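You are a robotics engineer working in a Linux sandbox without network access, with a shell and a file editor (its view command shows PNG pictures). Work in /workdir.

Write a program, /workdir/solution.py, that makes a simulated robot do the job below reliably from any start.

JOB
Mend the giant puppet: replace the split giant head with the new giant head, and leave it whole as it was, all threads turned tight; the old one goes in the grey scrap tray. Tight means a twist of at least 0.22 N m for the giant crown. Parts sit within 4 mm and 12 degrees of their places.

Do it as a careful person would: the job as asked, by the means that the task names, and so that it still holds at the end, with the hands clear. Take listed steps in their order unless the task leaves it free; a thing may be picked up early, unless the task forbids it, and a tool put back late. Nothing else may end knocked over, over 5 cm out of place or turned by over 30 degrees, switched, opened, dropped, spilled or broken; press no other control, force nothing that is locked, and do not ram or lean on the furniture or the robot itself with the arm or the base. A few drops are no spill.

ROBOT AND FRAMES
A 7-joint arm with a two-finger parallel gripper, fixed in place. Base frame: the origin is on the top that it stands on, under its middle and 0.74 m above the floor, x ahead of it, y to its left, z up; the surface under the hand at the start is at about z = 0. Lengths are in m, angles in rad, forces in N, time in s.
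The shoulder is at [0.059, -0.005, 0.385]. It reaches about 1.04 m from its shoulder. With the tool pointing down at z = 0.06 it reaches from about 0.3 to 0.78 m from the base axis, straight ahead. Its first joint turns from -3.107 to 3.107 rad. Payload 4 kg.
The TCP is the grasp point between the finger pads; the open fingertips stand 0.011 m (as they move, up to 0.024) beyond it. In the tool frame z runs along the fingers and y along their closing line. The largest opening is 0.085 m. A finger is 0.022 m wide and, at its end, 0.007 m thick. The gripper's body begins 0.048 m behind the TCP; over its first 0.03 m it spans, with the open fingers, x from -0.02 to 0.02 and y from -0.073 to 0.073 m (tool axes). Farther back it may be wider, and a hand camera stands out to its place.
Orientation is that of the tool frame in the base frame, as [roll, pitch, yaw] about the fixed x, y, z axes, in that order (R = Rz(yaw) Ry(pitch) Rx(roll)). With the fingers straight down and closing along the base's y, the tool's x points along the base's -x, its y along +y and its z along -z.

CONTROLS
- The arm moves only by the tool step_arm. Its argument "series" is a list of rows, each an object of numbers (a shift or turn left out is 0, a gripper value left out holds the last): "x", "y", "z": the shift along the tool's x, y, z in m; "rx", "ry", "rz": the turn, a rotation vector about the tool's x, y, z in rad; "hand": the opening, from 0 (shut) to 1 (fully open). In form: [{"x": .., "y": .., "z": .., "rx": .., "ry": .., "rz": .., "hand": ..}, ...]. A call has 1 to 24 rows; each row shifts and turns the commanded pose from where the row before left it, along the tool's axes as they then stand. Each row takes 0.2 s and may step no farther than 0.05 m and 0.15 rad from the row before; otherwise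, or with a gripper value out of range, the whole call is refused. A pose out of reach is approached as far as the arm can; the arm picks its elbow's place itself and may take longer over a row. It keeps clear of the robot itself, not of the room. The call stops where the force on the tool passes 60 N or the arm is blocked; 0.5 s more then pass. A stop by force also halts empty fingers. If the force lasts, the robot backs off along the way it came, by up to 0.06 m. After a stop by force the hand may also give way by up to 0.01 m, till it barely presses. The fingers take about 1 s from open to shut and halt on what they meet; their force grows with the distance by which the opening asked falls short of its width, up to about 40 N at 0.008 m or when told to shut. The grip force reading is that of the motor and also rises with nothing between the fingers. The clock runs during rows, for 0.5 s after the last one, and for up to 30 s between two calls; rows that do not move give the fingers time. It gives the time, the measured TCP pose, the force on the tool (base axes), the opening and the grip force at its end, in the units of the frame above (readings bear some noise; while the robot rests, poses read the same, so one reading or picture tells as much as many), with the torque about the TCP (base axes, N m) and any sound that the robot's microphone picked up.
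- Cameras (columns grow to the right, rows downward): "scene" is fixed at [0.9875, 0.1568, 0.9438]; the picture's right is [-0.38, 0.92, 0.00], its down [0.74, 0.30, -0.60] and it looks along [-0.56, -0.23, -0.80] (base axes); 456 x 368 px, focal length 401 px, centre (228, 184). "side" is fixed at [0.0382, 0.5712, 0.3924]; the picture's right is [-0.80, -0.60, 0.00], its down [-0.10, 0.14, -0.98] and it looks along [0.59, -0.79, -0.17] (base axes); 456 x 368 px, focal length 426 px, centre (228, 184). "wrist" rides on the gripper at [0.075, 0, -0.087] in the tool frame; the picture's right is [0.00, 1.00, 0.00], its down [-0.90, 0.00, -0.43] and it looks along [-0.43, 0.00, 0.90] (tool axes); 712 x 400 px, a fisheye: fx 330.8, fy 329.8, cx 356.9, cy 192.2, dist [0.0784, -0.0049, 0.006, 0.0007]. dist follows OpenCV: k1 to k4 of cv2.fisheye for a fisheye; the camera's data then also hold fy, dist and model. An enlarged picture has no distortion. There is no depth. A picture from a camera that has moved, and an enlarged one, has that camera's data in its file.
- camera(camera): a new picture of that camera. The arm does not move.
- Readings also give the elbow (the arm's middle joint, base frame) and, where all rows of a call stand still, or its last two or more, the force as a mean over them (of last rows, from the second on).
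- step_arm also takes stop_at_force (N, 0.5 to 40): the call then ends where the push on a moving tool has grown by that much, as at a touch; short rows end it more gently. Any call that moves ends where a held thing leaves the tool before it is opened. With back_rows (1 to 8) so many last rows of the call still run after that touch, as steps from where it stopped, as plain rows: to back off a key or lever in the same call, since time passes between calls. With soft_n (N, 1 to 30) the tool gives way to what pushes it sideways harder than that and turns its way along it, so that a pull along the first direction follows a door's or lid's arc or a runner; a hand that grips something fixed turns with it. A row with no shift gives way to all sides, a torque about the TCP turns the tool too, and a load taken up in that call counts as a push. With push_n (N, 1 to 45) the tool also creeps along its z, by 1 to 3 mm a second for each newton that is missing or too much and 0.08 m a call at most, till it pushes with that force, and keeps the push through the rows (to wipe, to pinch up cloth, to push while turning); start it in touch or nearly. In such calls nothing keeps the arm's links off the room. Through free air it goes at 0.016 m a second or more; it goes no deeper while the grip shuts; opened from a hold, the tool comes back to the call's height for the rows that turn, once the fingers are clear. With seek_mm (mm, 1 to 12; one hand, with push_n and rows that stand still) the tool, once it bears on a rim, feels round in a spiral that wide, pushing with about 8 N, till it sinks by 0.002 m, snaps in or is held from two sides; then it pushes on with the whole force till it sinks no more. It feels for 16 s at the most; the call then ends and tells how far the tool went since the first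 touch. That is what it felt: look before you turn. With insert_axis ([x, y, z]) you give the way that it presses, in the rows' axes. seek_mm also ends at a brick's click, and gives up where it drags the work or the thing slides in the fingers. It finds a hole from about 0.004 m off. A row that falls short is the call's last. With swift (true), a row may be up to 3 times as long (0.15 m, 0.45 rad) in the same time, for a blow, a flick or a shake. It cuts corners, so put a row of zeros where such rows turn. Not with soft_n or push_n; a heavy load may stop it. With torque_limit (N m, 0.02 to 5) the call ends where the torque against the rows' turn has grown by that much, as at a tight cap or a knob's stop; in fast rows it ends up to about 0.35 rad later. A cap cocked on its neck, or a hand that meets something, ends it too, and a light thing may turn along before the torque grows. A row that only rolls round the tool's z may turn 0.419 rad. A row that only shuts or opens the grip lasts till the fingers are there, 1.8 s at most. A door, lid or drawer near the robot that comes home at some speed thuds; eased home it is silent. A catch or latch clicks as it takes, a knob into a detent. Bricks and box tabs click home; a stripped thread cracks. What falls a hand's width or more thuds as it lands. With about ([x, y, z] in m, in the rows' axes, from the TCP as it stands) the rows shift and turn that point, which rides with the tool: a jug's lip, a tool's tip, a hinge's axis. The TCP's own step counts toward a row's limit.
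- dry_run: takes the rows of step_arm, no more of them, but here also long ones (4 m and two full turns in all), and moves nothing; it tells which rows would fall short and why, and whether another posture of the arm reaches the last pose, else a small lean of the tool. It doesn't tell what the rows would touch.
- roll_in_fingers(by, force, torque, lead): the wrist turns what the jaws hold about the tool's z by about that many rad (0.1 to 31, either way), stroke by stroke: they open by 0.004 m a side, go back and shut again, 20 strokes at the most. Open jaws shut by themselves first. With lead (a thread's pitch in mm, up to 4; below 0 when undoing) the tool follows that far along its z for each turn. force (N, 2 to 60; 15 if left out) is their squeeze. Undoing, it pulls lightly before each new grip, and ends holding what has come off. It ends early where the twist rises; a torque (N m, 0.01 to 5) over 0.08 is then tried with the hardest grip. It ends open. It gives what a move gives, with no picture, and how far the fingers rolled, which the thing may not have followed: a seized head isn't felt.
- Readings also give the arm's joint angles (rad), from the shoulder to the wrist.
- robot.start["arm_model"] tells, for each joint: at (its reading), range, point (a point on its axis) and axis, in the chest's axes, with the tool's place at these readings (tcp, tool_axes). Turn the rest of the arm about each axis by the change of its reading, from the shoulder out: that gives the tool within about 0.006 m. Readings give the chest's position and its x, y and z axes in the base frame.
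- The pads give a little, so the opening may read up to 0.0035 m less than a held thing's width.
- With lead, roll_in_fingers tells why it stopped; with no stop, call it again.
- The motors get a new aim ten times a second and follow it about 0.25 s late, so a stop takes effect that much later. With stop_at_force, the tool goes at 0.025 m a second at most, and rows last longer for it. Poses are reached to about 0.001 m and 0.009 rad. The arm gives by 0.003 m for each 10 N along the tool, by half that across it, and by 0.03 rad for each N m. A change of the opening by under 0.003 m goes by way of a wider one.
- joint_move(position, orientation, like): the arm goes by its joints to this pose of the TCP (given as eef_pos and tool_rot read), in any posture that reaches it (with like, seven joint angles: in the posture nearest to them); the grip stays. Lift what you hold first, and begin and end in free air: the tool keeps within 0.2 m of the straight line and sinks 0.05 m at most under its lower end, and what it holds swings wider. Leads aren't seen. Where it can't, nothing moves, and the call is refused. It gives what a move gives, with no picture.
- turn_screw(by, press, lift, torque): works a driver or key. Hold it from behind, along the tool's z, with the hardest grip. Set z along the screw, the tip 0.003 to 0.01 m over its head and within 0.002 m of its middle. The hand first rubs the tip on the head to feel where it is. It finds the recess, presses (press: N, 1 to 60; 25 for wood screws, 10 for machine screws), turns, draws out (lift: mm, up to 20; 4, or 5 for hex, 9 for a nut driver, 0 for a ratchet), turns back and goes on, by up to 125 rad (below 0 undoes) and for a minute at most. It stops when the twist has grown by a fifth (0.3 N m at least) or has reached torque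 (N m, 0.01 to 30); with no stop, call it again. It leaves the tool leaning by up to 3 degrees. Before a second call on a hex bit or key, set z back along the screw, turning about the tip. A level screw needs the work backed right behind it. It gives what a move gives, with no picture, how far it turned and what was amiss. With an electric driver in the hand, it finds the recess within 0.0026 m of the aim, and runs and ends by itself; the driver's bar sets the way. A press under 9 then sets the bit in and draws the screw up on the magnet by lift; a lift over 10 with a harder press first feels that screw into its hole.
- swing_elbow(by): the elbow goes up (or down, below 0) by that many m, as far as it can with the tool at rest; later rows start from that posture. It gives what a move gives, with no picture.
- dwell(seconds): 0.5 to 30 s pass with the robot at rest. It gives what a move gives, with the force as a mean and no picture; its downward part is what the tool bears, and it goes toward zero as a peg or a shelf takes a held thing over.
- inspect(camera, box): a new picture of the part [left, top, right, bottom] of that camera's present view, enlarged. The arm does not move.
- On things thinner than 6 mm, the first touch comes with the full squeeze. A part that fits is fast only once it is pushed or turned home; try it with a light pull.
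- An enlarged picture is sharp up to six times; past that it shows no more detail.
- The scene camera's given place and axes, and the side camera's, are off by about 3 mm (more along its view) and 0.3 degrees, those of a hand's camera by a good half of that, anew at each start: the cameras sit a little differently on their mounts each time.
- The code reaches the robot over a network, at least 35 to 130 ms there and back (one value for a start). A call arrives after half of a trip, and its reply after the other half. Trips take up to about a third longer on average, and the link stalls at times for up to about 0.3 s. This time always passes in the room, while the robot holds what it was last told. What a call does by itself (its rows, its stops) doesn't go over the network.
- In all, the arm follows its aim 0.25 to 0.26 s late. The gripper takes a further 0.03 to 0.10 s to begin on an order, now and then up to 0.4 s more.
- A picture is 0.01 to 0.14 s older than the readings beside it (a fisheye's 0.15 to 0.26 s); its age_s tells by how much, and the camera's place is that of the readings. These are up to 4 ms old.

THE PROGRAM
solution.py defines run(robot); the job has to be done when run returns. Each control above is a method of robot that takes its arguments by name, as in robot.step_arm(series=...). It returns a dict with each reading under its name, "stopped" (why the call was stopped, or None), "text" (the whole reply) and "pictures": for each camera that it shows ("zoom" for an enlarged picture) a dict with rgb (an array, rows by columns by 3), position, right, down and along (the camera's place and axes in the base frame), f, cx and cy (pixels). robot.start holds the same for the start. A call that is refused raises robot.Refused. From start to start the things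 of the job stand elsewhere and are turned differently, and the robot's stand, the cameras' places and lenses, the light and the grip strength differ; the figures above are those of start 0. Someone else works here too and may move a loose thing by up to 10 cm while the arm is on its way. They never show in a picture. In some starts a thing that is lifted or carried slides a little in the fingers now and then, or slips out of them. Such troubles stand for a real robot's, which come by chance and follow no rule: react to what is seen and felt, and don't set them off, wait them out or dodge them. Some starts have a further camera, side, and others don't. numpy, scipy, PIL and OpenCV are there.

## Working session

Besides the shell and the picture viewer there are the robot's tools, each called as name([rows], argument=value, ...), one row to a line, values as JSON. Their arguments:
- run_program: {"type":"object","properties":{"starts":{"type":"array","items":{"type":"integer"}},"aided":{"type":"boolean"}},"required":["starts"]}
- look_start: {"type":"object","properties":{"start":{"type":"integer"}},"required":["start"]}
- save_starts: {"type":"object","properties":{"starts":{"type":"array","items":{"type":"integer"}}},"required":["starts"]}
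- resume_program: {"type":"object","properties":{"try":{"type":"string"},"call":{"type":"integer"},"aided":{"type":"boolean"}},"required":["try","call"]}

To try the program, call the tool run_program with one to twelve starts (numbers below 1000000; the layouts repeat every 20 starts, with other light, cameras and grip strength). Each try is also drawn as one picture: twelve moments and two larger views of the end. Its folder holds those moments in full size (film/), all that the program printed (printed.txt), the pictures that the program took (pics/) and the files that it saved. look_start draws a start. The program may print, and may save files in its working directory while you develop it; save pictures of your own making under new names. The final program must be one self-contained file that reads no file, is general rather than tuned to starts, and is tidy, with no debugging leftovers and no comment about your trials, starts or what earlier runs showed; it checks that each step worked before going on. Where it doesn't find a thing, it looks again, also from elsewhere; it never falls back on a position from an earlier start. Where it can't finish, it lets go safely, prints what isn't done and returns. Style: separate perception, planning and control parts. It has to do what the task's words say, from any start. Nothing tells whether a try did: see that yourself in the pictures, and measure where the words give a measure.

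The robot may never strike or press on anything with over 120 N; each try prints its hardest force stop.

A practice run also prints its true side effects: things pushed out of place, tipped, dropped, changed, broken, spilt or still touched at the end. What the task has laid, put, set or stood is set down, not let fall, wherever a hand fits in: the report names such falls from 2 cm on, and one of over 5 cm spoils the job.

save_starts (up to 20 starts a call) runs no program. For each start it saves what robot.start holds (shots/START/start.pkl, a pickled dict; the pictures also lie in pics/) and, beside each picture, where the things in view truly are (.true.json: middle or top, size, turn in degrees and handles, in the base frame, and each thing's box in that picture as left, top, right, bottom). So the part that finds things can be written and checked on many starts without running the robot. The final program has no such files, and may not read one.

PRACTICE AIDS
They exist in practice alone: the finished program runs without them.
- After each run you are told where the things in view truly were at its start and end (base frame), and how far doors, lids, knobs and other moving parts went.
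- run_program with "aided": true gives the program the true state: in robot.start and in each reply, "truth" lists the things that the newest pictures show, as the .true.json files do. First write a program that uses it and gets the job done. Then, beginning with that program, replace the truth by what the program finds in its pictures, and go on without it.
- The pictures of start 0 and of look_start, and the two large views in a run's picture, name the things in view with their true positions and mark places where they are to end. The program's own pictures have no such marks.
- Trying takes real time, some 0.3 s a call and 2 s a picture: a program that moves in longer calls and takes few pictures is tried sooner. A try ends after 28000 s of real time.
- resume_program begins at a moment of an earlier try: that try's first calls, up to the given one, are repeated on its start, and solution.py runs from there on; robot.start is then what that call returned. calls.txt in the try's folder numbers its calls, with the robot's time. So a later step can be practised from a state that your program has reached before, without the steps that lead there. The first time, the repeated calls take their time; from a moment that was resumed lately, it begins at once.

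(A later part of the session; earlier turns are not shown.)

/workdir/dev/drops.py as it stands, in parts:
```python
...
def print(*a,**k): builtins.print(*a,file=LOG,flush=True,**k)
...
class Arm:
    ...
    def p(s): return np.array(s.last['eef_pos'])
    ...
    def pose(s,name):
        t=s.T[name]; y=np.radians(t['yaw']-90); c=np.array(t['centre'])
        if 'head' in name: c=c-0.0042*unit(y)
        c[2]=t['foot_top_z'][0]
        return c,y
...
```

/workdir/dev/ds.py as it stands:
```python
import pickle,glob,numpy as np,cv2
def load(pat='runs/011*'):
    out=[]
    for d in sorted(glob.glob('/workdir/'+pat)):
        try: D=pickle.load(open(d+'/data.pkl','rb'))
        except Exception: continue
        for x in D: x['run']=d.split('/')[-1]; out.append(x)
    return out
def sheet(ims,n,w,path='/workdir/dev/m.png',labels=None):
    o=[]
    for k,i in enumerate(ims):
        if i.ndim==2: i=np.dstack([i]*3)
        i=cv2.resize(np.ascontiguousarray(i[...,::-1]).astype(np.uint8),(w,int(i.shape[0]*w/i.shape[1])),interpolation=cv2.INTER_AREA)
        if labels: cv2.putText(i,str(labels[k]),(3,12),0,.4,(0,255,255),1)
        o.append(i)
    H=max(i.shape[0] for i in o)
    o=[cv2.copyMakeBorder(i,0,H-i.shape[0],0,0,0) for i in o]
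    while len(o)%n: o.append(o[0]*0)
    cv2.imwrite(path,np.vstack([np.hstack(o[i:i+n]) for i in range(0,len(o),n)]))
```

View /workdir/dev/m.png

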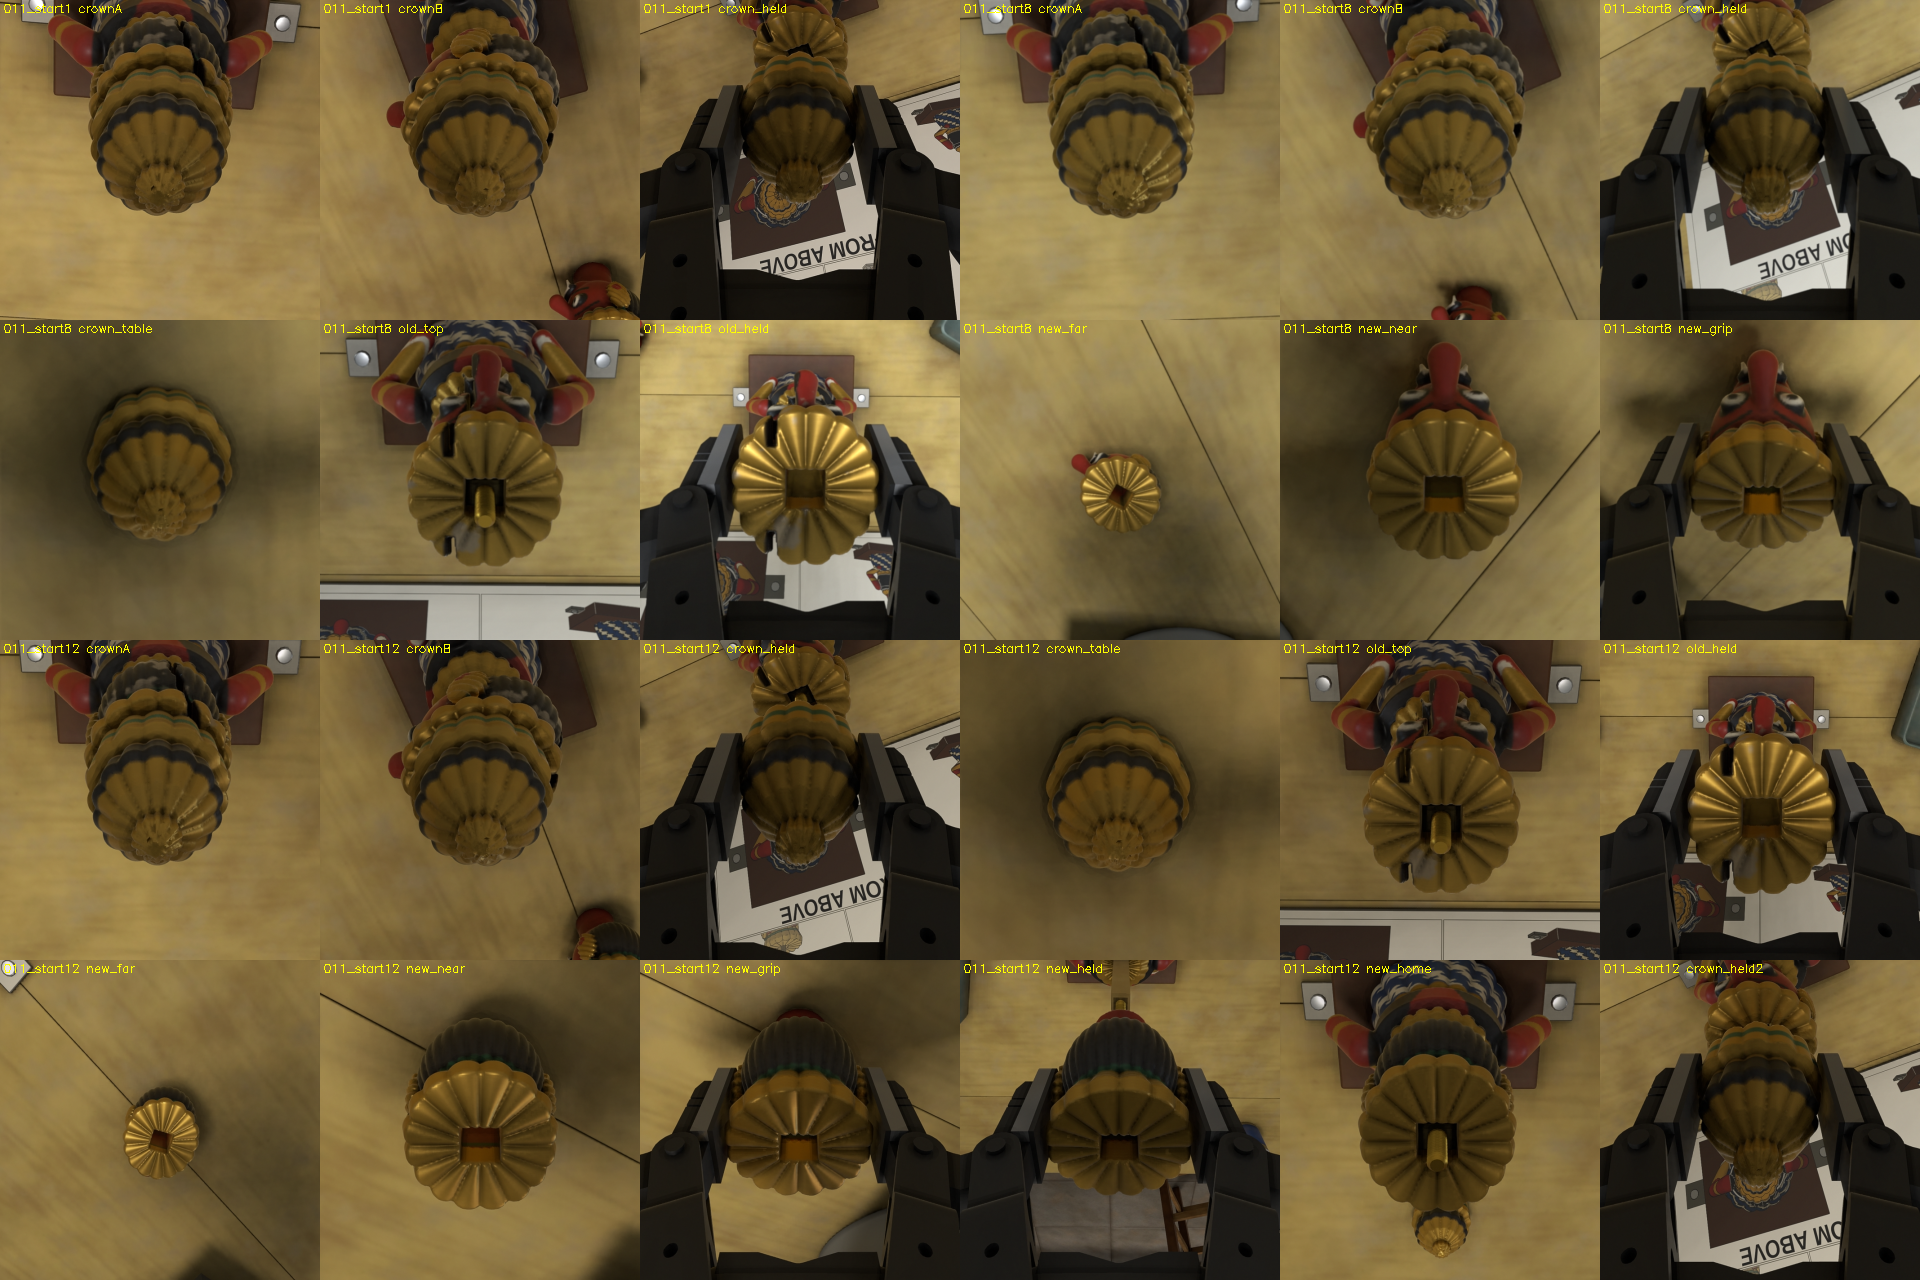

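```bash
cd /workdir/dev; cat > v1.py <<'E'
from ds import *
D=load('runs/012_start0')
S=[d for d in D if d['tag'].startswith('show')]
sheet([d['zoom']['rgb'] for d in S],5,384,labels=[d['tag'] for d in S])
print(S[0]['zoom']['rgb'].shape,{k:v for k,v in S[0]['zoom'].items() if k!='rgb'}); print(S[0]['truth'])
E
python v1.py
```

```text
(368, 456, 3) {'position': array([0.0382, 0.5712, 0.3924]), 'right': array([-0.8024, -0.5968,  0.    ]), 'down': array([-0.1038,  0.1395, -0.9848]), 'along': array([ 0.5878, -0.7901, -0.1739]), 'f': 1723.5, 'cx': 276.5, 'cy': 481.2, 'age_s': 0.044}
{'new giant head': {'name': 'new giant head', 'centre': [0.43, 0.019, 0.036], 'size': [0.052, 0.068, 0.072], 'yaw': -143.0, 'tilt': 0, 'foot_top_z': [0.0, 0.072]}, 'giant crown': {'name': 'giant crown', 'centre': [0.33, 0.201, 0.394], 'size': [0.044, 0.044, 0.048], 'yaw': 117.0, 'tilt': 0, 'foot_top_z': [0.369, 0.418]}, 'split giant head': {'name': 'split giant head', 'centre': [0.494, -0.143, 0.148], 'size': [0.052, 0.068, 0.072], 'yaw': 171.0, 'tilt': 0, 'foot_top_z': [0.112, 0.184]}, 'grey scrap tray top': {'name': 'grey scrap tray', 'top': [0.744, -0.198, 0.004], 'size': [0.156, 0.126], 'yaw': 171.0}, 'giant leaflet': {'name': 'giant leaflet', 'centre': [0.45, -0.412, 0.133], 'size': [0.42, 0.193, 0.265], 'yaw': 171.0, 'tilt': 0, 'foot_top_z': [0.0, 0.265]}, 'grey scrap tray': {'name': 'grey scrap tray', 'centre': [0.744, -0.198, 0.018], 'size': [0.17, 0.14, 0.035], 'yaw': 171.0, 'tilt': 0, 'foot_top_z': [0.0, 0.035]}, 'blue paint tin': {'name': 'blue paint tin', 'centre': [0.347, 0.202, 0.025], 'size': [0.054, 0.054, 0.05], 'yaw': 175.0, 'tilt': 0, 'foot_top_z': [0.0, 0.05]}}
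```

View /workdir/dev/m.png

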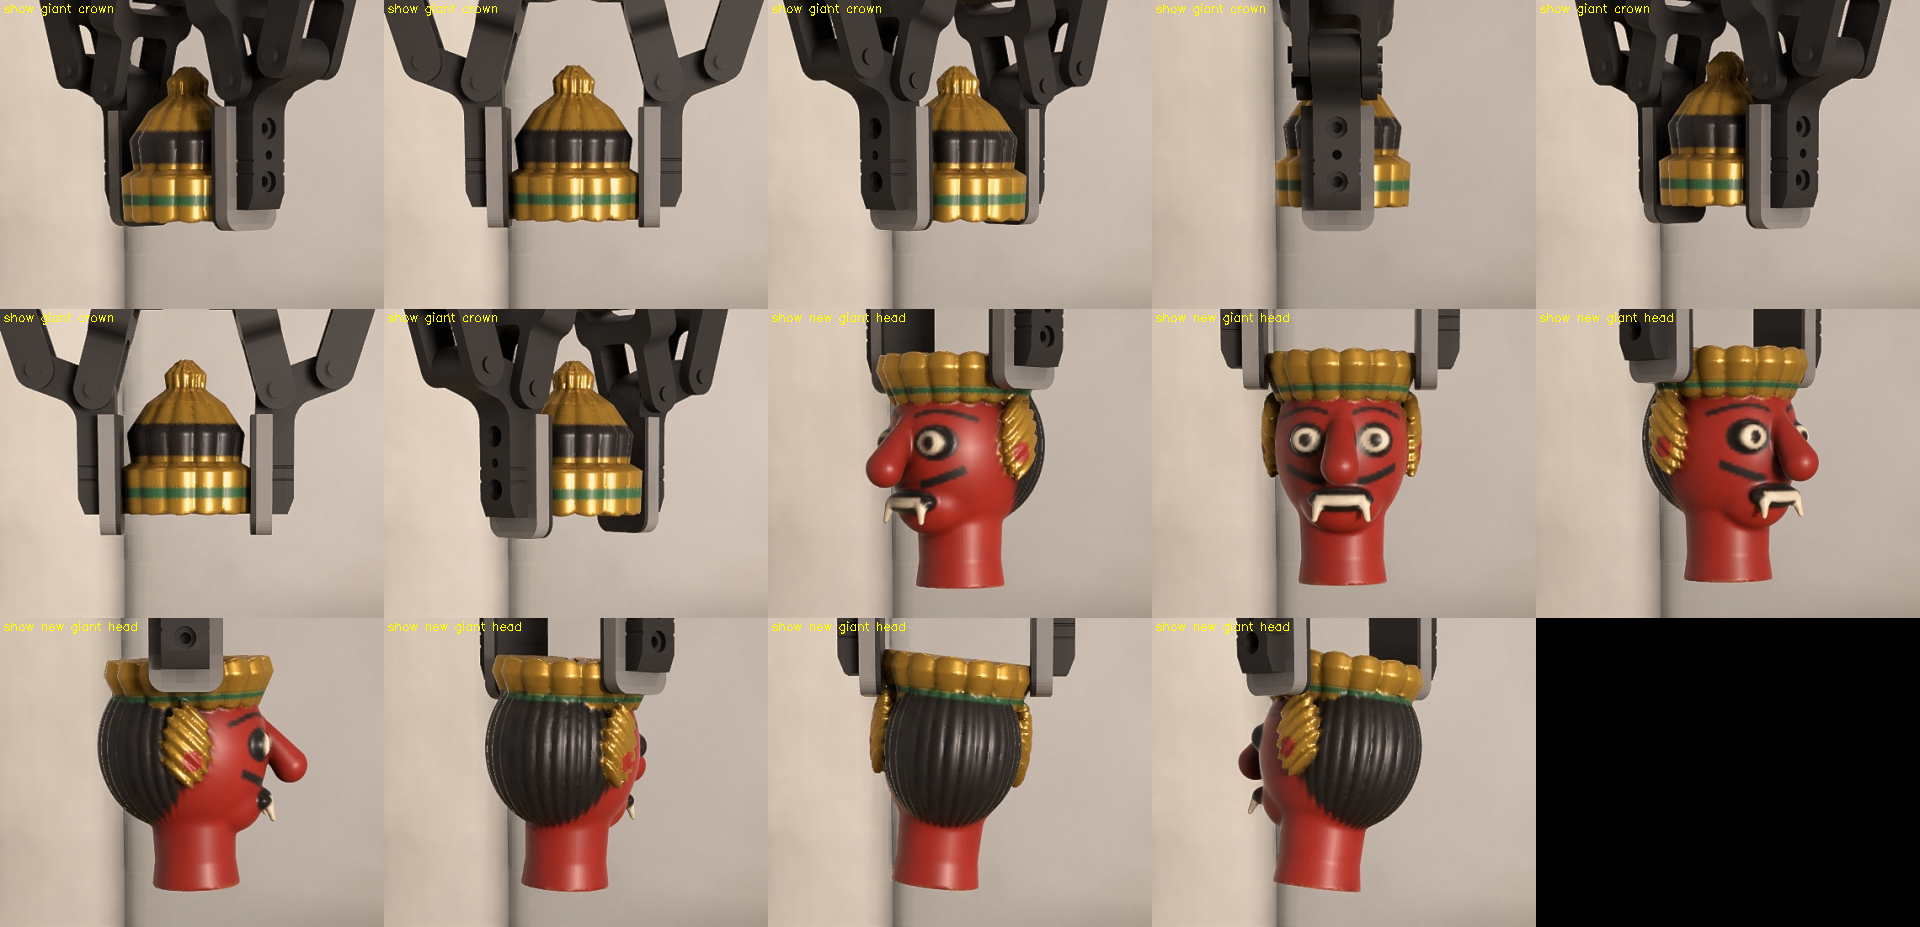

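```bash
cd /workdir/dev; cat > see.py <<'E'
from functools import lru_cache
import cv2
import numpy as np
from scipy.spatial.transform import Rotation as Rot

X, Y, UP = np.eye(3)
MM = 0.001

def wrap(a): return (a + np.pi) % (2 * np.pi) - np.pi
def unit(a): return np.array([np.cos(a), np.sin(a), 0.0])
def turn(v): return Rot.from_rotvec(v).as_matrix()
def norm(v): return np.linalg.norm(v, axis=-1)

class Pose:
    def __init__(s, p, R=np.eye(3)): s.p, s.R = np.array(p, float), R
    def __call__(s, P): return np.asarray(P) @ s.R.T + s.p
    def __mul__(s, o): return Pose(s(o.p), s.R @ o.R)
    def inv(s): return Pose(-s.p @ s.R, s.R.T)

TABLE, GOLD, RED, DARK, GREEN, WHITE, BROWN, BLUE, GREY, BORE, ANY = range(11)

def lathe(step, profile, flutes=0, depth=0.0):
    """profile rows: r, z, paint of the piece that ends here"""
    out = []
    for (r0, z0, _), (r1, z1, paint) in zip(profile, profile[1:]):
        length = np.hypot(r1 - r0, z1 - z0)
        n = int(length / step) + 1
        t, a = np.meshgrid((np.arange(n) + 0.5) / n, np.arange(0, 2 * np.pi, step / max(r0, r1)))
        t, a = t.ravel(), a.ravel()
        r = (r0 + (r1 - r0) * t) * (1 - depth * (1 - abs(np.sin(flutes * a / 2))))
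        nr, nz = (z1 - z0) / length, (r0 - r1) / length
        out.append(np.c_[r * np.cos(a), r * np.sin(a), z0 + (z1 - z0) * t, nr * np.cos(a), nr * np.sin(a), np.full_like(a, nz), np.full_like(a, paint)])
    return np.vstack(out)

def egg(step, centre, radii, paint, pitch=0.0):
    n = int(13 * max(radii) * np.median(radii) / step ** 2 * 1.3) + 8
    z = 1 - (2 * np.arange(n) + 1) / n
    a = np.arange(n) * np.pi * (3 - 5 ** 0.5)
    d = np.c_[np.sqrt(1 - z * z) * np.cos(a), np.sqrt(1 - z * z) * np.sin(a), z]
    R = turn(np.radians(pitch) * Y)
    nrm = d / radii
    return np.c_[(d * radii) @ R.T + centre, (nrm / norm(nrm)[:, None]) @ R.T, np.full(n, paint)]

def box(step, low, high, paint, inward=False):
    out = []
    for k in range(3):
        for side, level in ((-1, low[k]), (1, high[k])):
            ticks = [np.linspace(a, b, int((b - a) / step) + 2) for a, b in zip(low, high)]
            ticks[k] = [level]
            P = np.stack(np.meshgrid(*ticks), -1).reshape(-1, 3)
            out.append(np.c_[P, np.tile(np.r_[np.eye(3)[k] * (-side if inward else side), paint], (len(P), 1))])
    return np.vstack(out)

def head_surface(step):
    """x toward nose"""
    ring = lathe(step, [(20, 55.5, 0), (22.3, 58.5, GOLD), (23.2, 61, GREEN), (26, 69, GOLD), (24, 72, GOLD), (0, 72, GOLD)], 16, 0.06)
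    parts = [lathe(step, [(0, 0, 0), (13.3, 0, RED), (12.8, 10, RED), (13.5, 22, RED)]),
             egg(step, (1.5, 0, 42), (21, 20.5, 25), RED), egg(step, (7, 0, 28), (13, 14, 11), RED),
             egg(step, (-7.5, 0, 42), (21, 20.7, 23), DARK),
             egg(step, (24, 0, 45), (11, 4, 4.5), RED, 52), egg(step, (28.7, 0, 38.5), (5.5, 5.3, 5.5), RED),
             egg(step, (20, 0, 26.5), (3.5, 10, 3), DARK), egg(step, (22, 0, 24), (2, 8.5, 1.8), WHITE)]
    for s in (-1, 1):
        parts += [egg(step, (-3.5, 21 * s, 44.5), (7.5, 3.2, 13), GOLD), egg(step, (17.5, 10 * s, 44.5), (4.5, 6.7, 6.2), DARK),
                  egg(step, (19.7, 10.5 * s, 44.5), (3, 4.2, 4), WHITE)]
    S = np.vstack(parts + [ring])
    S = S[abs(S[:, :2]).max(1) > 6.5]
    bore = box(step, (-6.5, -6.5, 0), (6.5, 6.5, 72), BORE, True)
    return np.vstack([S, bore[bore[:, 5] == 0]])

def crown_surface(step):
    return lathe(step, [(3, 8, 0), (3, 0, BORE), (21.8, 0, GOLD), (21.8, 4.7, GOLD), (21.8, 7.8, GREEN), (21.8, 14, GOLD), (17, 16, GOLD), (16.5, 17.6, GOLD), (18.3, 24.5, DARK), (17, 27.5, DARK),
                        (10.5, 35.5, GOLD), (6, 39, GOLD), (6.5, 43, GOLD), (3.5, 47.5, GOLD), (0, 48, GOLD)])

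class Shape:
    def __init__(s, surface, centre, radius):
        s.surface, s.centre, s.radius = surface, np.array(centre) * MM, radius * MM
    @lru_cache(None)
    def cloud(s, level):
        S = s.surface(2 ** (level / 2))
        return (S[:, :3] * MM).astype(np.float32), S[:, 3:6].astype(np.float32), S[:, 6].astype(np.uint8)

HEAD = Shape(head_surface, (2, 0, 38), 44)
CROWN = Shape(crown_surface, (0, 0, 20), 31)

class Picture:
    def __init__(s, d):
        s.rgb = d['rgb']
        s.pose = Pose(d['position'], np.column_stack([d['right'], d['down'], d['along']]))
        s.f = np.array([d['f'], d.get('fy', d['f'])]); s.c = np.array([d['cx'], d['cy']]) - 0.5
        s.dist = d['dist'] if d.get('model') == 'fisheye' else None
    def project(s, P):
        q = (P - s.pose.p) @ s.pose.R
        if s.dist is None:
            return s.c + s.f * q[..., :2] / np.maximum(q[..., 2:], 1e-6)
        r = np.maximum(norm(q[..., :2]), 1e-9); th = np.arctan2(r, q[..., 2])
        return s.c + s.f * q[..., :2] * (th * np.polyval(list(s.dist[::-1]) + [1], th * th) / r)[..., None]

class Window:
    """square pinhole view toward a point"""
    def __init__(s, pic, target, radius, size):
        d = target - pic.pose.p; s.range = norm(d); z = d / s.range
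        x = np.cross(pic.pose.R[:, 1], z); x /= norm(x)
        s.pose = Pose(pic.pose.p, np.column_stack([x, np.cross(z, x), z]))
        s.size, s.pixel = size, 2 * radius / size
        s.f, s.c = s.range / s.pixel, (size - 1) / 2
        g = (np.arange(size) - s.c) / s.f
        s.rays = np.dstack(list(np.meshgrid(g, g)) + [np.ones((size, size))]) @ s.pose.R.T
        uv = pic.project(s.pose.p + s.rays).astype(np.float32)
        s.coarse = pic.f[0] / s.f
        rgb = pic.rgb.astype(np.float32)
        if s.coarse > 1.3: rgb = cv2.GaussianBlur(rgb, (0, 0), 0.4 * s.coarse)
        s.rgb = cv2.remap(rgb, uv, None, cv2.INTER_LINEAR, borderMode=cv2.BORDER_REPLICATE)
        h, w = rgb.shape[:2]
        s.valid = (uv >= 0).all(-1) & (uv[..., 0] <= w - 1) & (uv[..., 1] <= h - 1)
    def project(s, P):
        q = (P - s.pose.p) @ s.pose.R
        return s.c + s.f * q[..., :2] / q[..., 2:]
    def render(s, shape, pose):
        P, N, paint = shape.cloud(int(np.floor(2 * np.log2(0.62 * s.pixel / MM))))
        rel = s.pose.inv() * pose
        eye = rel.inv().p.astype(np.float32)
        idx = np.flatnonzero(np.einsum('ij,ij->i', N, eye - P) > 0)
        q = P[idx] @ rel.R.T.astype(np.float32) + rel.p.astype(np.float32)
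        u, v = np.rint(s.c + s.f * q[:, :2] / q[:, 2:]).astype(np.int64).T
        ok = (u >= 0) & (u < s.size) & (v >= 0) & (v < s.size) & (q[:, 2] > 0)
        empty = 1 << 62
        key = np.full(s.size ** 2, empty)
        np.minimum.at(key, (v * s.size + u)[ok], ((q[:, 2] * 1e5).astype(np.int64) << 24 | idx)[ok])
        key = key.reshape(s.size, s.size); hit = key < empty
        return np.where(hit, paint[np.where(hit, key & 0xFFFFFF, 0)], ANY).astype(np.uint8), np.where(hit, (key >> 24) * 1e-5, 9.0)
E
cat > tru.py <<'E'
from see import *
from ds import *
def tpose(t,head):
    y=np.radians(t['yaw']-90); c=np.array(t['centre'],float)
    if head: c=c-0.0042*unit(y)
    c[2]=np.mean(t['foot_top_z'])-(0.036 if head else 0.024)
    return Pose(c,turn(y*UP))
PAL=np.array([(200,180,90),(220,150,0),(220,30,30),(30,30,30),(0,160,60),(255,255,255),(110,60,40),(40,60,220),(110,140,140),(120,0,120),(0,0,0)],np.uint8)
def overlay(w,lab,dep,sc=2,gain=1.3):
    im=cv2.resize(np.clip(w.rgb*gain,0,255).astype(np.uint8),None,fx=sc,fy=sc,interpolation=cv2.INTER_CUBIC)
    L=cv2.resize(lab,None,fx=sc,fy=sc,interpolation=cv2.INTER_NEAREST); Dp=cv2.resize(dep,None,fx=sc,fy=sc,interpolation=cv2.INTER_NEAREST)
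    e=np.zeros(L.shape,bool); e[:,1:]|=(L[:,1:]!=L[:,:-1])|(abs(Dp[:,1:]-Dp[:,:-1])>.004); e[1:]|=(L[1:]!=L[:-1])|(abs(Dp[1:]-Dp[:-1])>.004)
    im[e]=(0,255,255); return im
E
cat > v2.py <<'E'
from tru import *
import time
D=load('runs/012_start0')
ims=[]
for d in [d for d in D if d['tag'].startswith('show')][::1]:
    name=d['tag'][5:]; sh=HEAD if 'head' in name else CROWN
    P=tpose(d['truth'][name],sh is HEAD); P.p+=np.array([0.0006,-0.0004,0.0])*0
    w=Window(Picture(d['zoom']),P(sh.centre),0.046,230); t=time.time(); lab,dep=w.render(sh,P); print(time.time()-t)
    ims.append(overlay(w,lab,dep,gain=1))
sheet(ims[1:2]+ims[7:],4,460)
E
python v2.py
```

```text
0.14136505126953125
0.02417778968811035
0.040595293045043945
0.01967144012451172
0.0200347900390625
0.017477035522460938
0.023180246353149414
1.054133653640747
0.09892439842224121
0.10853075981140137
0.11395144462585449
0.10095024108886719
0.10119104385375977
0.09778833389282227
```

View /workdir/dev/m.png

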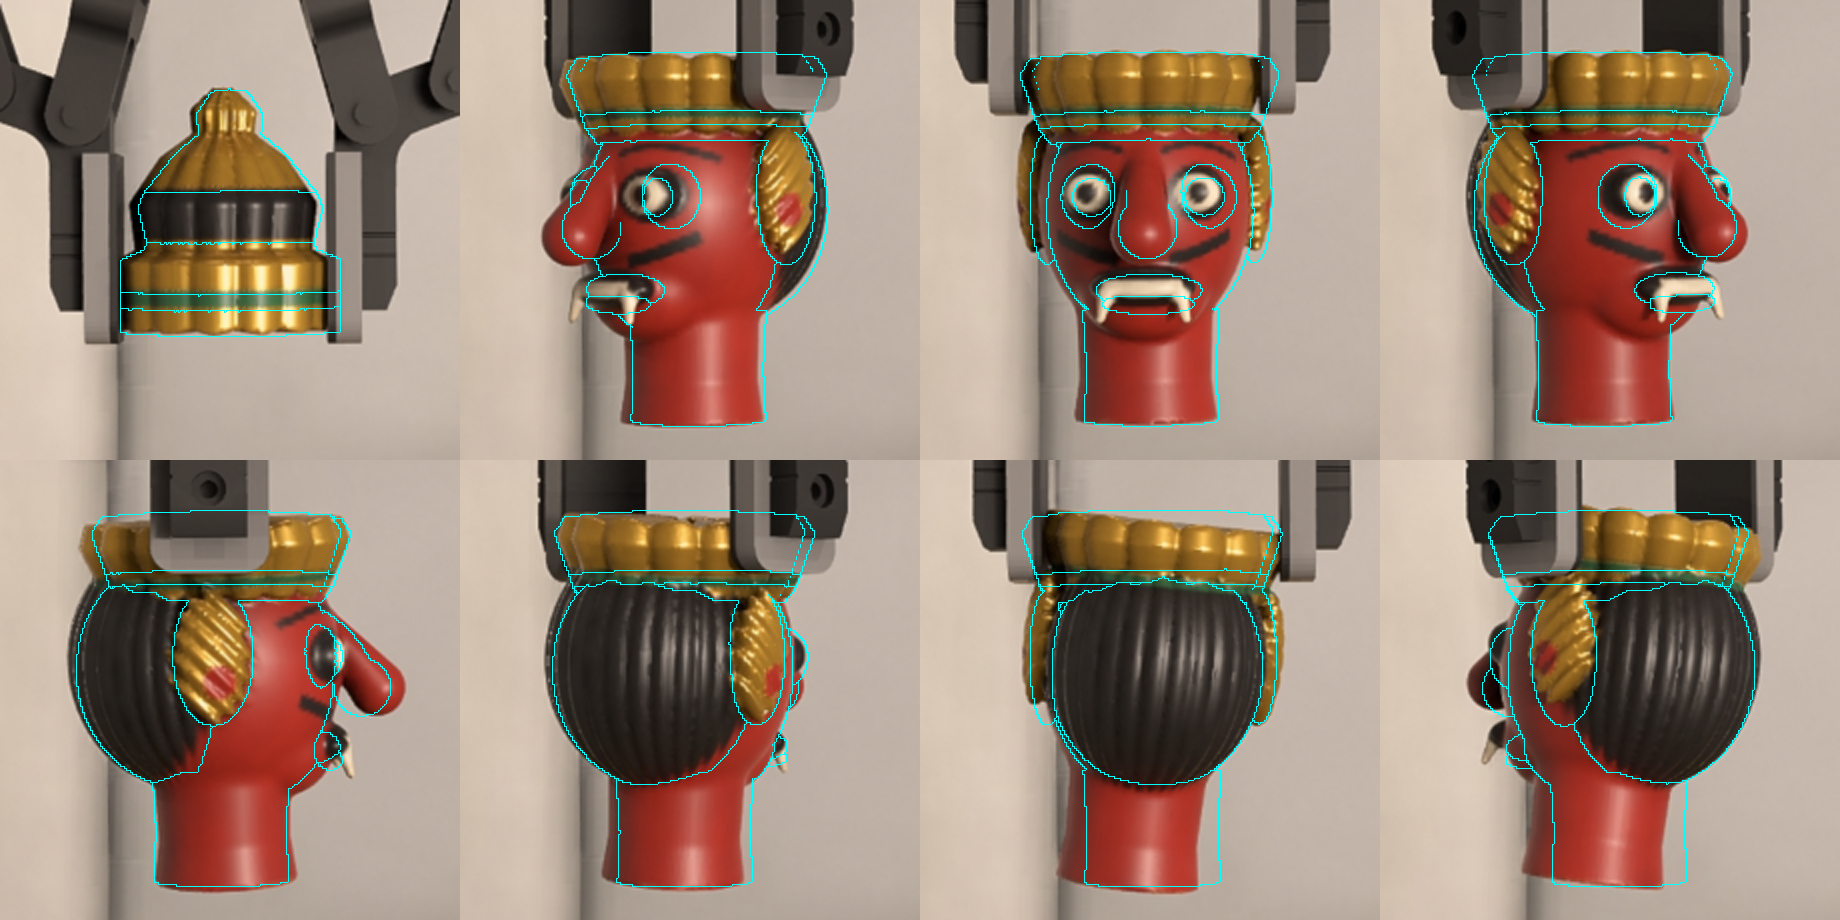

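```bash
cd /workdir/dev; cat > v1.py <<'E'
from ds import *
D=load('runs/012*')
S=[d for d in D if d['tag']=='post' and d['zoom'] is not None][:6]
D1=load('runs/011*')
S+=[d for d in D1 if d['tag']=='puppet'][:3]+[d for d in D1 if d['tag']=='old_tray'][:3]
ims=[d['zoom']['rgb'] for d in S]
sheet(ims,4,480,labels=[d['tag'] for d in S])
E
python v1.py; cp m.png m2.png; python - <<'E'
import cv2
im=cv2.imread('/workdir/shots/0/pics/000_side.png') 
import glob; print(glob.glob('/workdir/shots/0/*/*'), glob.glob('/workdir/pics/*')[:20])
E
```

```text
['/workdir/shots/0/pics/000_wrist.true.json', '/workdir/shots/0/pics/000_scene.png', '/workdir/shots/0/pics/000_side.true.json', '/workdir/shots/0/pics/000_wrist.json', '/workdir/shots/0/pics/000_scene.json', '/workdir/shots/0/pics/000_scene.true.json', '/workdir/shots/0/pics/000_wrist.png', '/workdir/shots/0/pics/000_side.json', '/workdir/shots/0/pics/000_side.png'] []
```

View /workdir/dev/m.png

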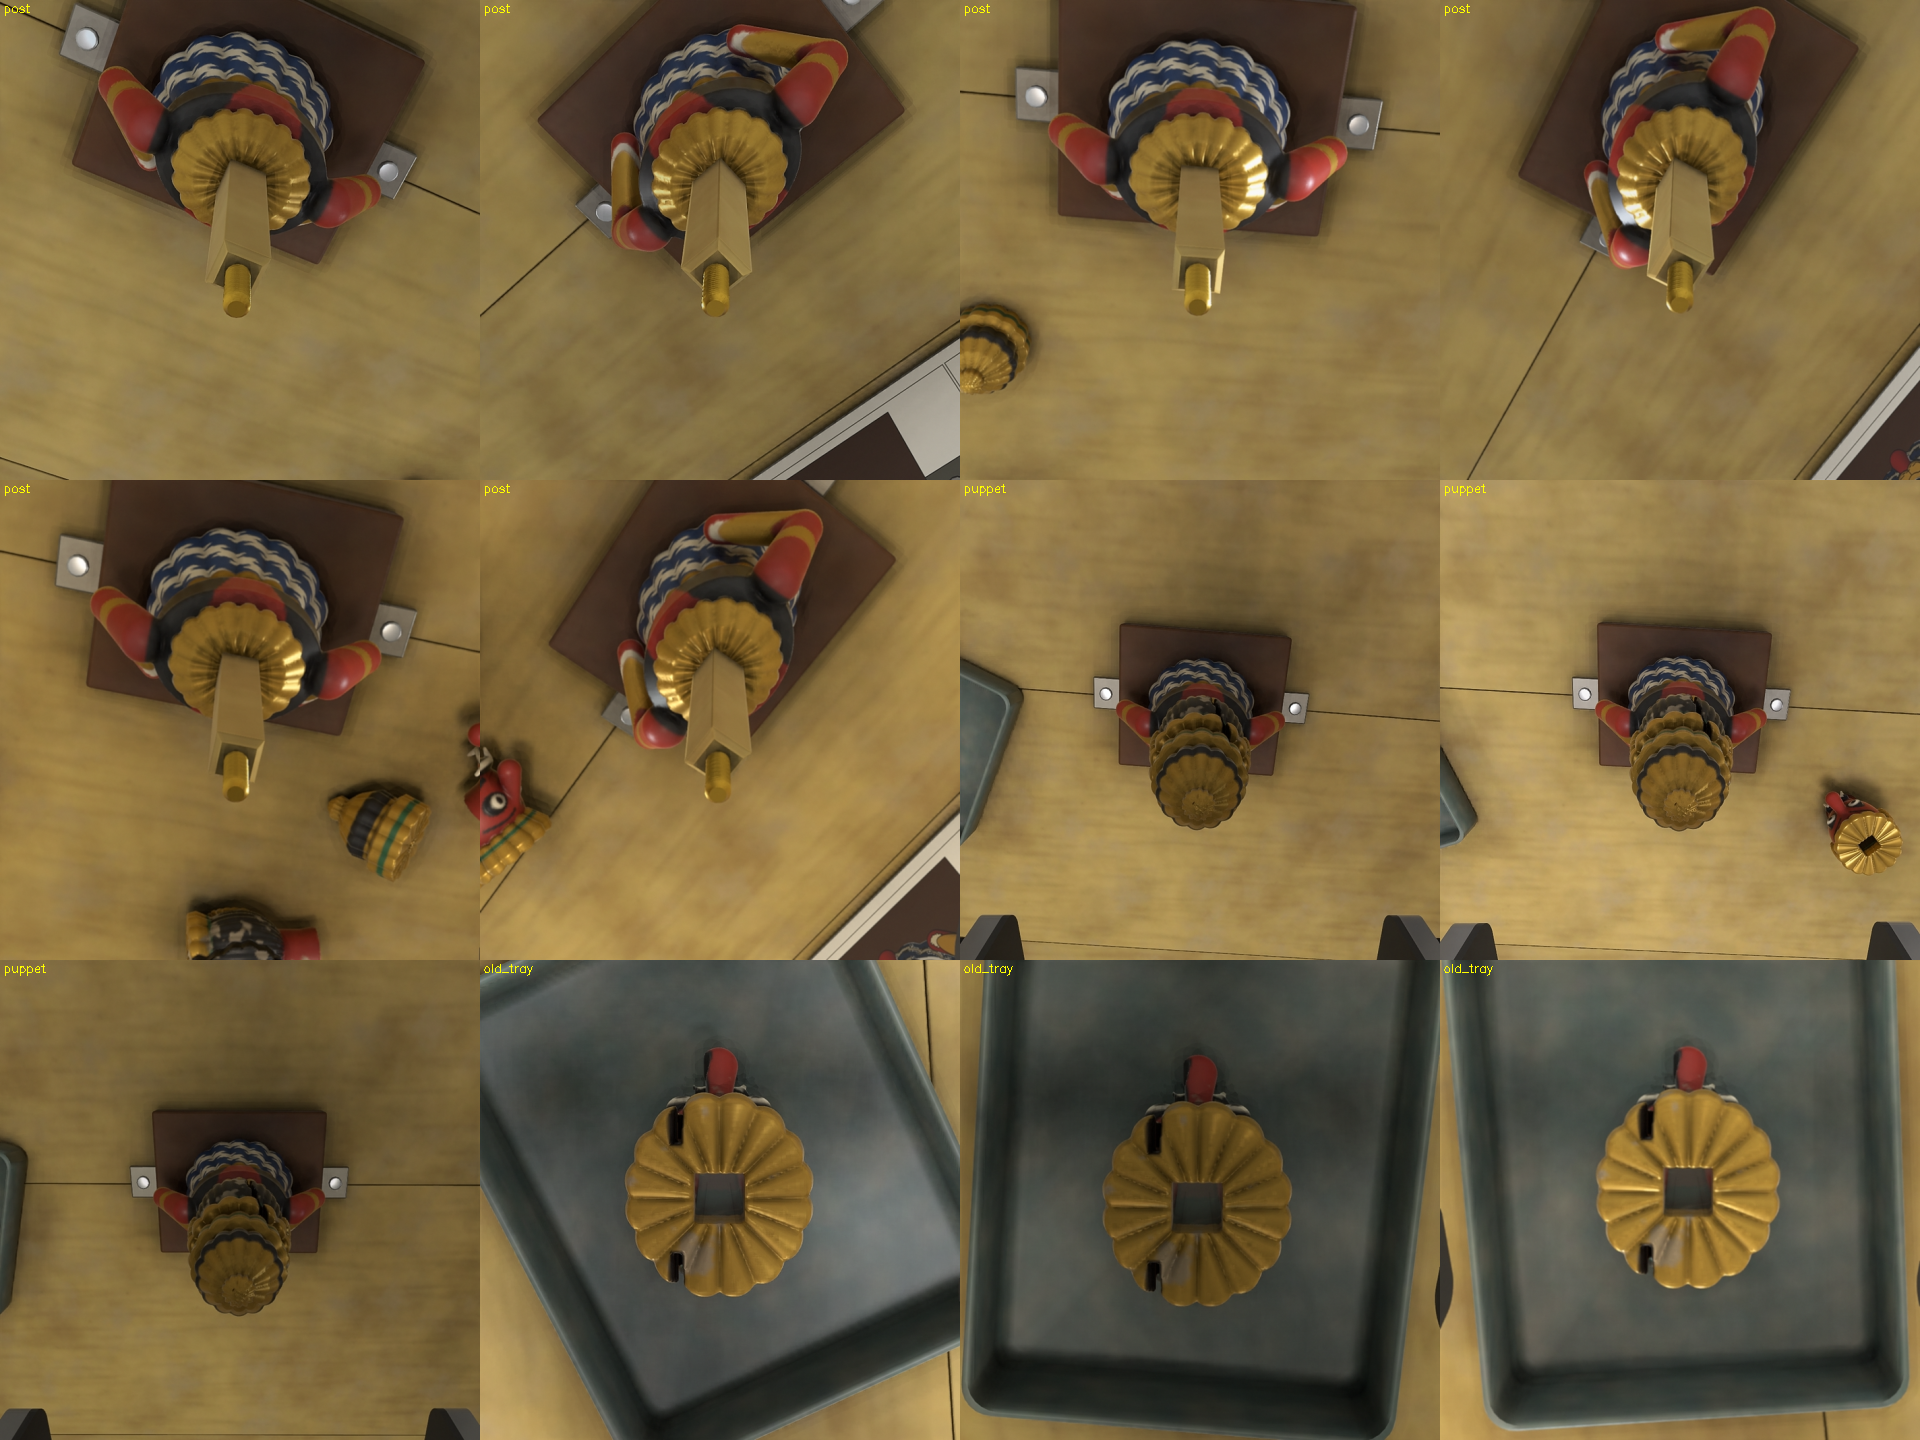

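```bash
cd /workdir/dev; python - <<'E'
import re
s=open('see.py').read()
a=s.index('def head_surface'); b=s.index('class Shape')
s=s[:a]+'''def head_surface(step):
    """x toward nose"""
    ring = lathe(step / 1.06, [(20, 56, 0), (22, 58.5, GOLD), (23, 61, GREEN), (26, 69, GOLD), (24, 72, GOLD), (0, 72, GOLD)], 16, 0.06)
    ring[:, :2] *= 1.055, 0.955
    parts = [lathe(step, [(0, 0, 0), (14, 0, RED), (13.2, 11, RED), (14, 22, RED)]),
             egg(step, (1.5, 0, 42), (22, 21, 25), RED), egg(step, (8, 0, 27.5), (13, 14, 11), RED),
             egg(step, (-7.5, 0, 42), (22.3, 21, 23), DARK),
             egg(step, (26, 0, 45.5), (11, 4, 4.5), RED, 52), egg(step, (31.5, 0, 38.5), (5.5, 5.3, 5.5), RED),
             egg(step, (21.5, 0, 26.5), (3.5, 10, 3.5), DARK), egg(step, (23.5, 0, 26), (2, 9, 1.8), WHITE)]
    for s in (-1, 1):
        parts += [egg(step, (-3, 22.3 * s, 45.5), (7.3, 3.4, 13), GOLD), egg(step, (19.5, 10.3 * s, 45), (4.5, 6.5, 6.2), DARK),
                  egg(step, (21.7, 10.5 * s, 45), (3, 4.2, 4), WHITE)]
    S = np.vstack(parts + [ring])
    S = S[abs(S[:, :2]).max(1) > 6.5]
    bore = box(step, (-6.5, -6.5, 0), (6.5, 6.5, 72), BORE, True)
    return np.vstack([S, bore[bore[:, 5] == 0]])

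def crown_surface(step):
    return lathe(step, [(3, 8, 0), (3, 0, BORE), (21.8, 0, GOLD), (21.8, 4.7, GOLD), (21.8, 7.8, GREEN), (21.8, 14, GOLD), (17, 16, GOLD), (16.7, 17.3, GOLD), (18.7, 24.5, DARK), (17, 27.5, DARK),
                        (10.5, 35.5, GOLD), (6, 39, GOLD), (6.5, 43, GOLD), (3.5, 47.5, GOLD), (0, 48, GOLD)])

def body_surface(step):
    parts = [box(step, (-52, -62, 0), (52, 62, 16), BROWN),
             lathe(step, [(36, 16, 0), (31, 35, BLUE), (24, 55, BLUE), (24, 60, GOLD), (25, 88, DARK), (19, 102, DARK), (20, 105, GOLD), (12, 112, GOLD), (0, 112, GOLD)]),
             box(step, (-6, -6, 112), (6, 6, 179), TABLE), lathe(step, [(3, 179, 0), (3, 198, GOLD), (0, 198, GOLD)])]
    for s in (-1, 1):
        parts += [box(step, (-11, 72 * s - 10, 0), (11, 72 * s + 10, 5), WHITE), egg(step, (0, 36 * s, 88), (8, 14, 9), RED)]
    return np.vstack(parts)

def puppet_surface(step):
    head, crown = head_surface(step), crown_surface(step)
    head[:, 2] += 112; crown[:, 2] += 184
    return np.vstack([body_surface(step), head, crown])

def tray_surface(step):
    parts = [box(step, (-85, -70, 0), (85, 70, 4), GREY)]
    for s in (-1, 1):
        parts += [box(step, (-85, 66.5 * s - 3.5, 0), (85, 66.5 * s + 3.5, 35), GREY), box(step, (81.5 * s - 3.5, -70, 0), (81.5 * s + 3.5, 70, 35), GREY)]
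    return np.vstack(parts)

'''+s[b:]
s=s.replace("CROWN = Shape(crown_surface, (0, 0, 20), 31)","CROWN = Shape(crown_surface, (0, 0, 20), 31)\nBODY = Shape(body_surface, (0, 0, 70), 130)\nPUPPET = Shape(puppet_surface, (0, 0, 90), 145)\nTRAY = Shape(tray_surface, (0, 0, 17), 112)")
open('see.py','w').write(s)
E
cat >> tru.py <<'E'
def puppet_pose(D,run):
    t=[d for d in D if d['run']==run and d['tag']=='survey'][0]['truth']
    P=tpose(t['split giant head'],True); P.p[:2]=t['giant crown']['centre'][:2]; P.p[2]=0; return P
def tray_pose(t):
    t=t['grey scrap tray top']; return Pose(t['top'][:2]+[0],turn(np.radians(t['yaw'])*UP))
E
cat > v2.py <<'E'
from tru import *
import time
D=load('runs/01[12]*')
ims=[]
for tag,sh,k in (('puppet',PUPPET,0),('puppet',PUPPET,15),('post',BODY,0),('post',BODY,1),('survey',PUPPET,3),('survey',PUPPET,10),('survey',TRAY,3),('survey',TRAY,10)):
    d=[d for d in D if d['tag']==tag][k]
    P=puppet_pose(D,d['run']) if sh is not TRAY else tray_pose(d['truth'])
    w=Window(Picture(d['zoom'] or d['pic']),P(sh.centre),sh.radius*(0.8 if tag=='post' else 1),230); t=time.time(); lab,dep=w.render(sh,P); print(time.time()-t)
    ims.append(overlay(w,lab,dep,gain=1.2))
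sheet(ims,4,460)
for d in [d for d in D if d['tag'] in('old_held','crownB','new_near')][:12]:
    a=Window(Picture(d['zoom']),d['p'],0.02,32).rgb; b=Window(Picture(d['pic']),d['p'],0.02,32).rgb
    print(d['tag'],a.mean((0,1))/b.mean((0,1)))
E
python v2.py
```

```text
0.16387629508972168
0.022602558135986328
0.09724211692810059
0.018703937530517578
0.01760244369506836
0.0260007381439209
0.15533661842346191
0.034140825271606445
crownB [0.8687638  0.84893507 0.8358932 ]
crownB [0.92142034 0.9038961  0.85401285]
old_held [0.92525375 0.9195947  0.8992909 ]
new_near [0.9032192  0.87740284 0.8035186 ]
new_near [0.996269   0.99487424 0.9908645 ]
crownB [1.0113673 0.9976418 0.9793076]
old_held [1.114806  1.1186928 1.1392663]
new_near [1.136276  1.1393174 1.1211711]
crownB [1.1746228 1.1503156 1.0835238]
old_held [1.1621974 1.1690563 1.1939348]
new_near [1.1950574 1.1618357 1.0496027]
crownB [1.2093917 1.2018039 1.1434323]
```

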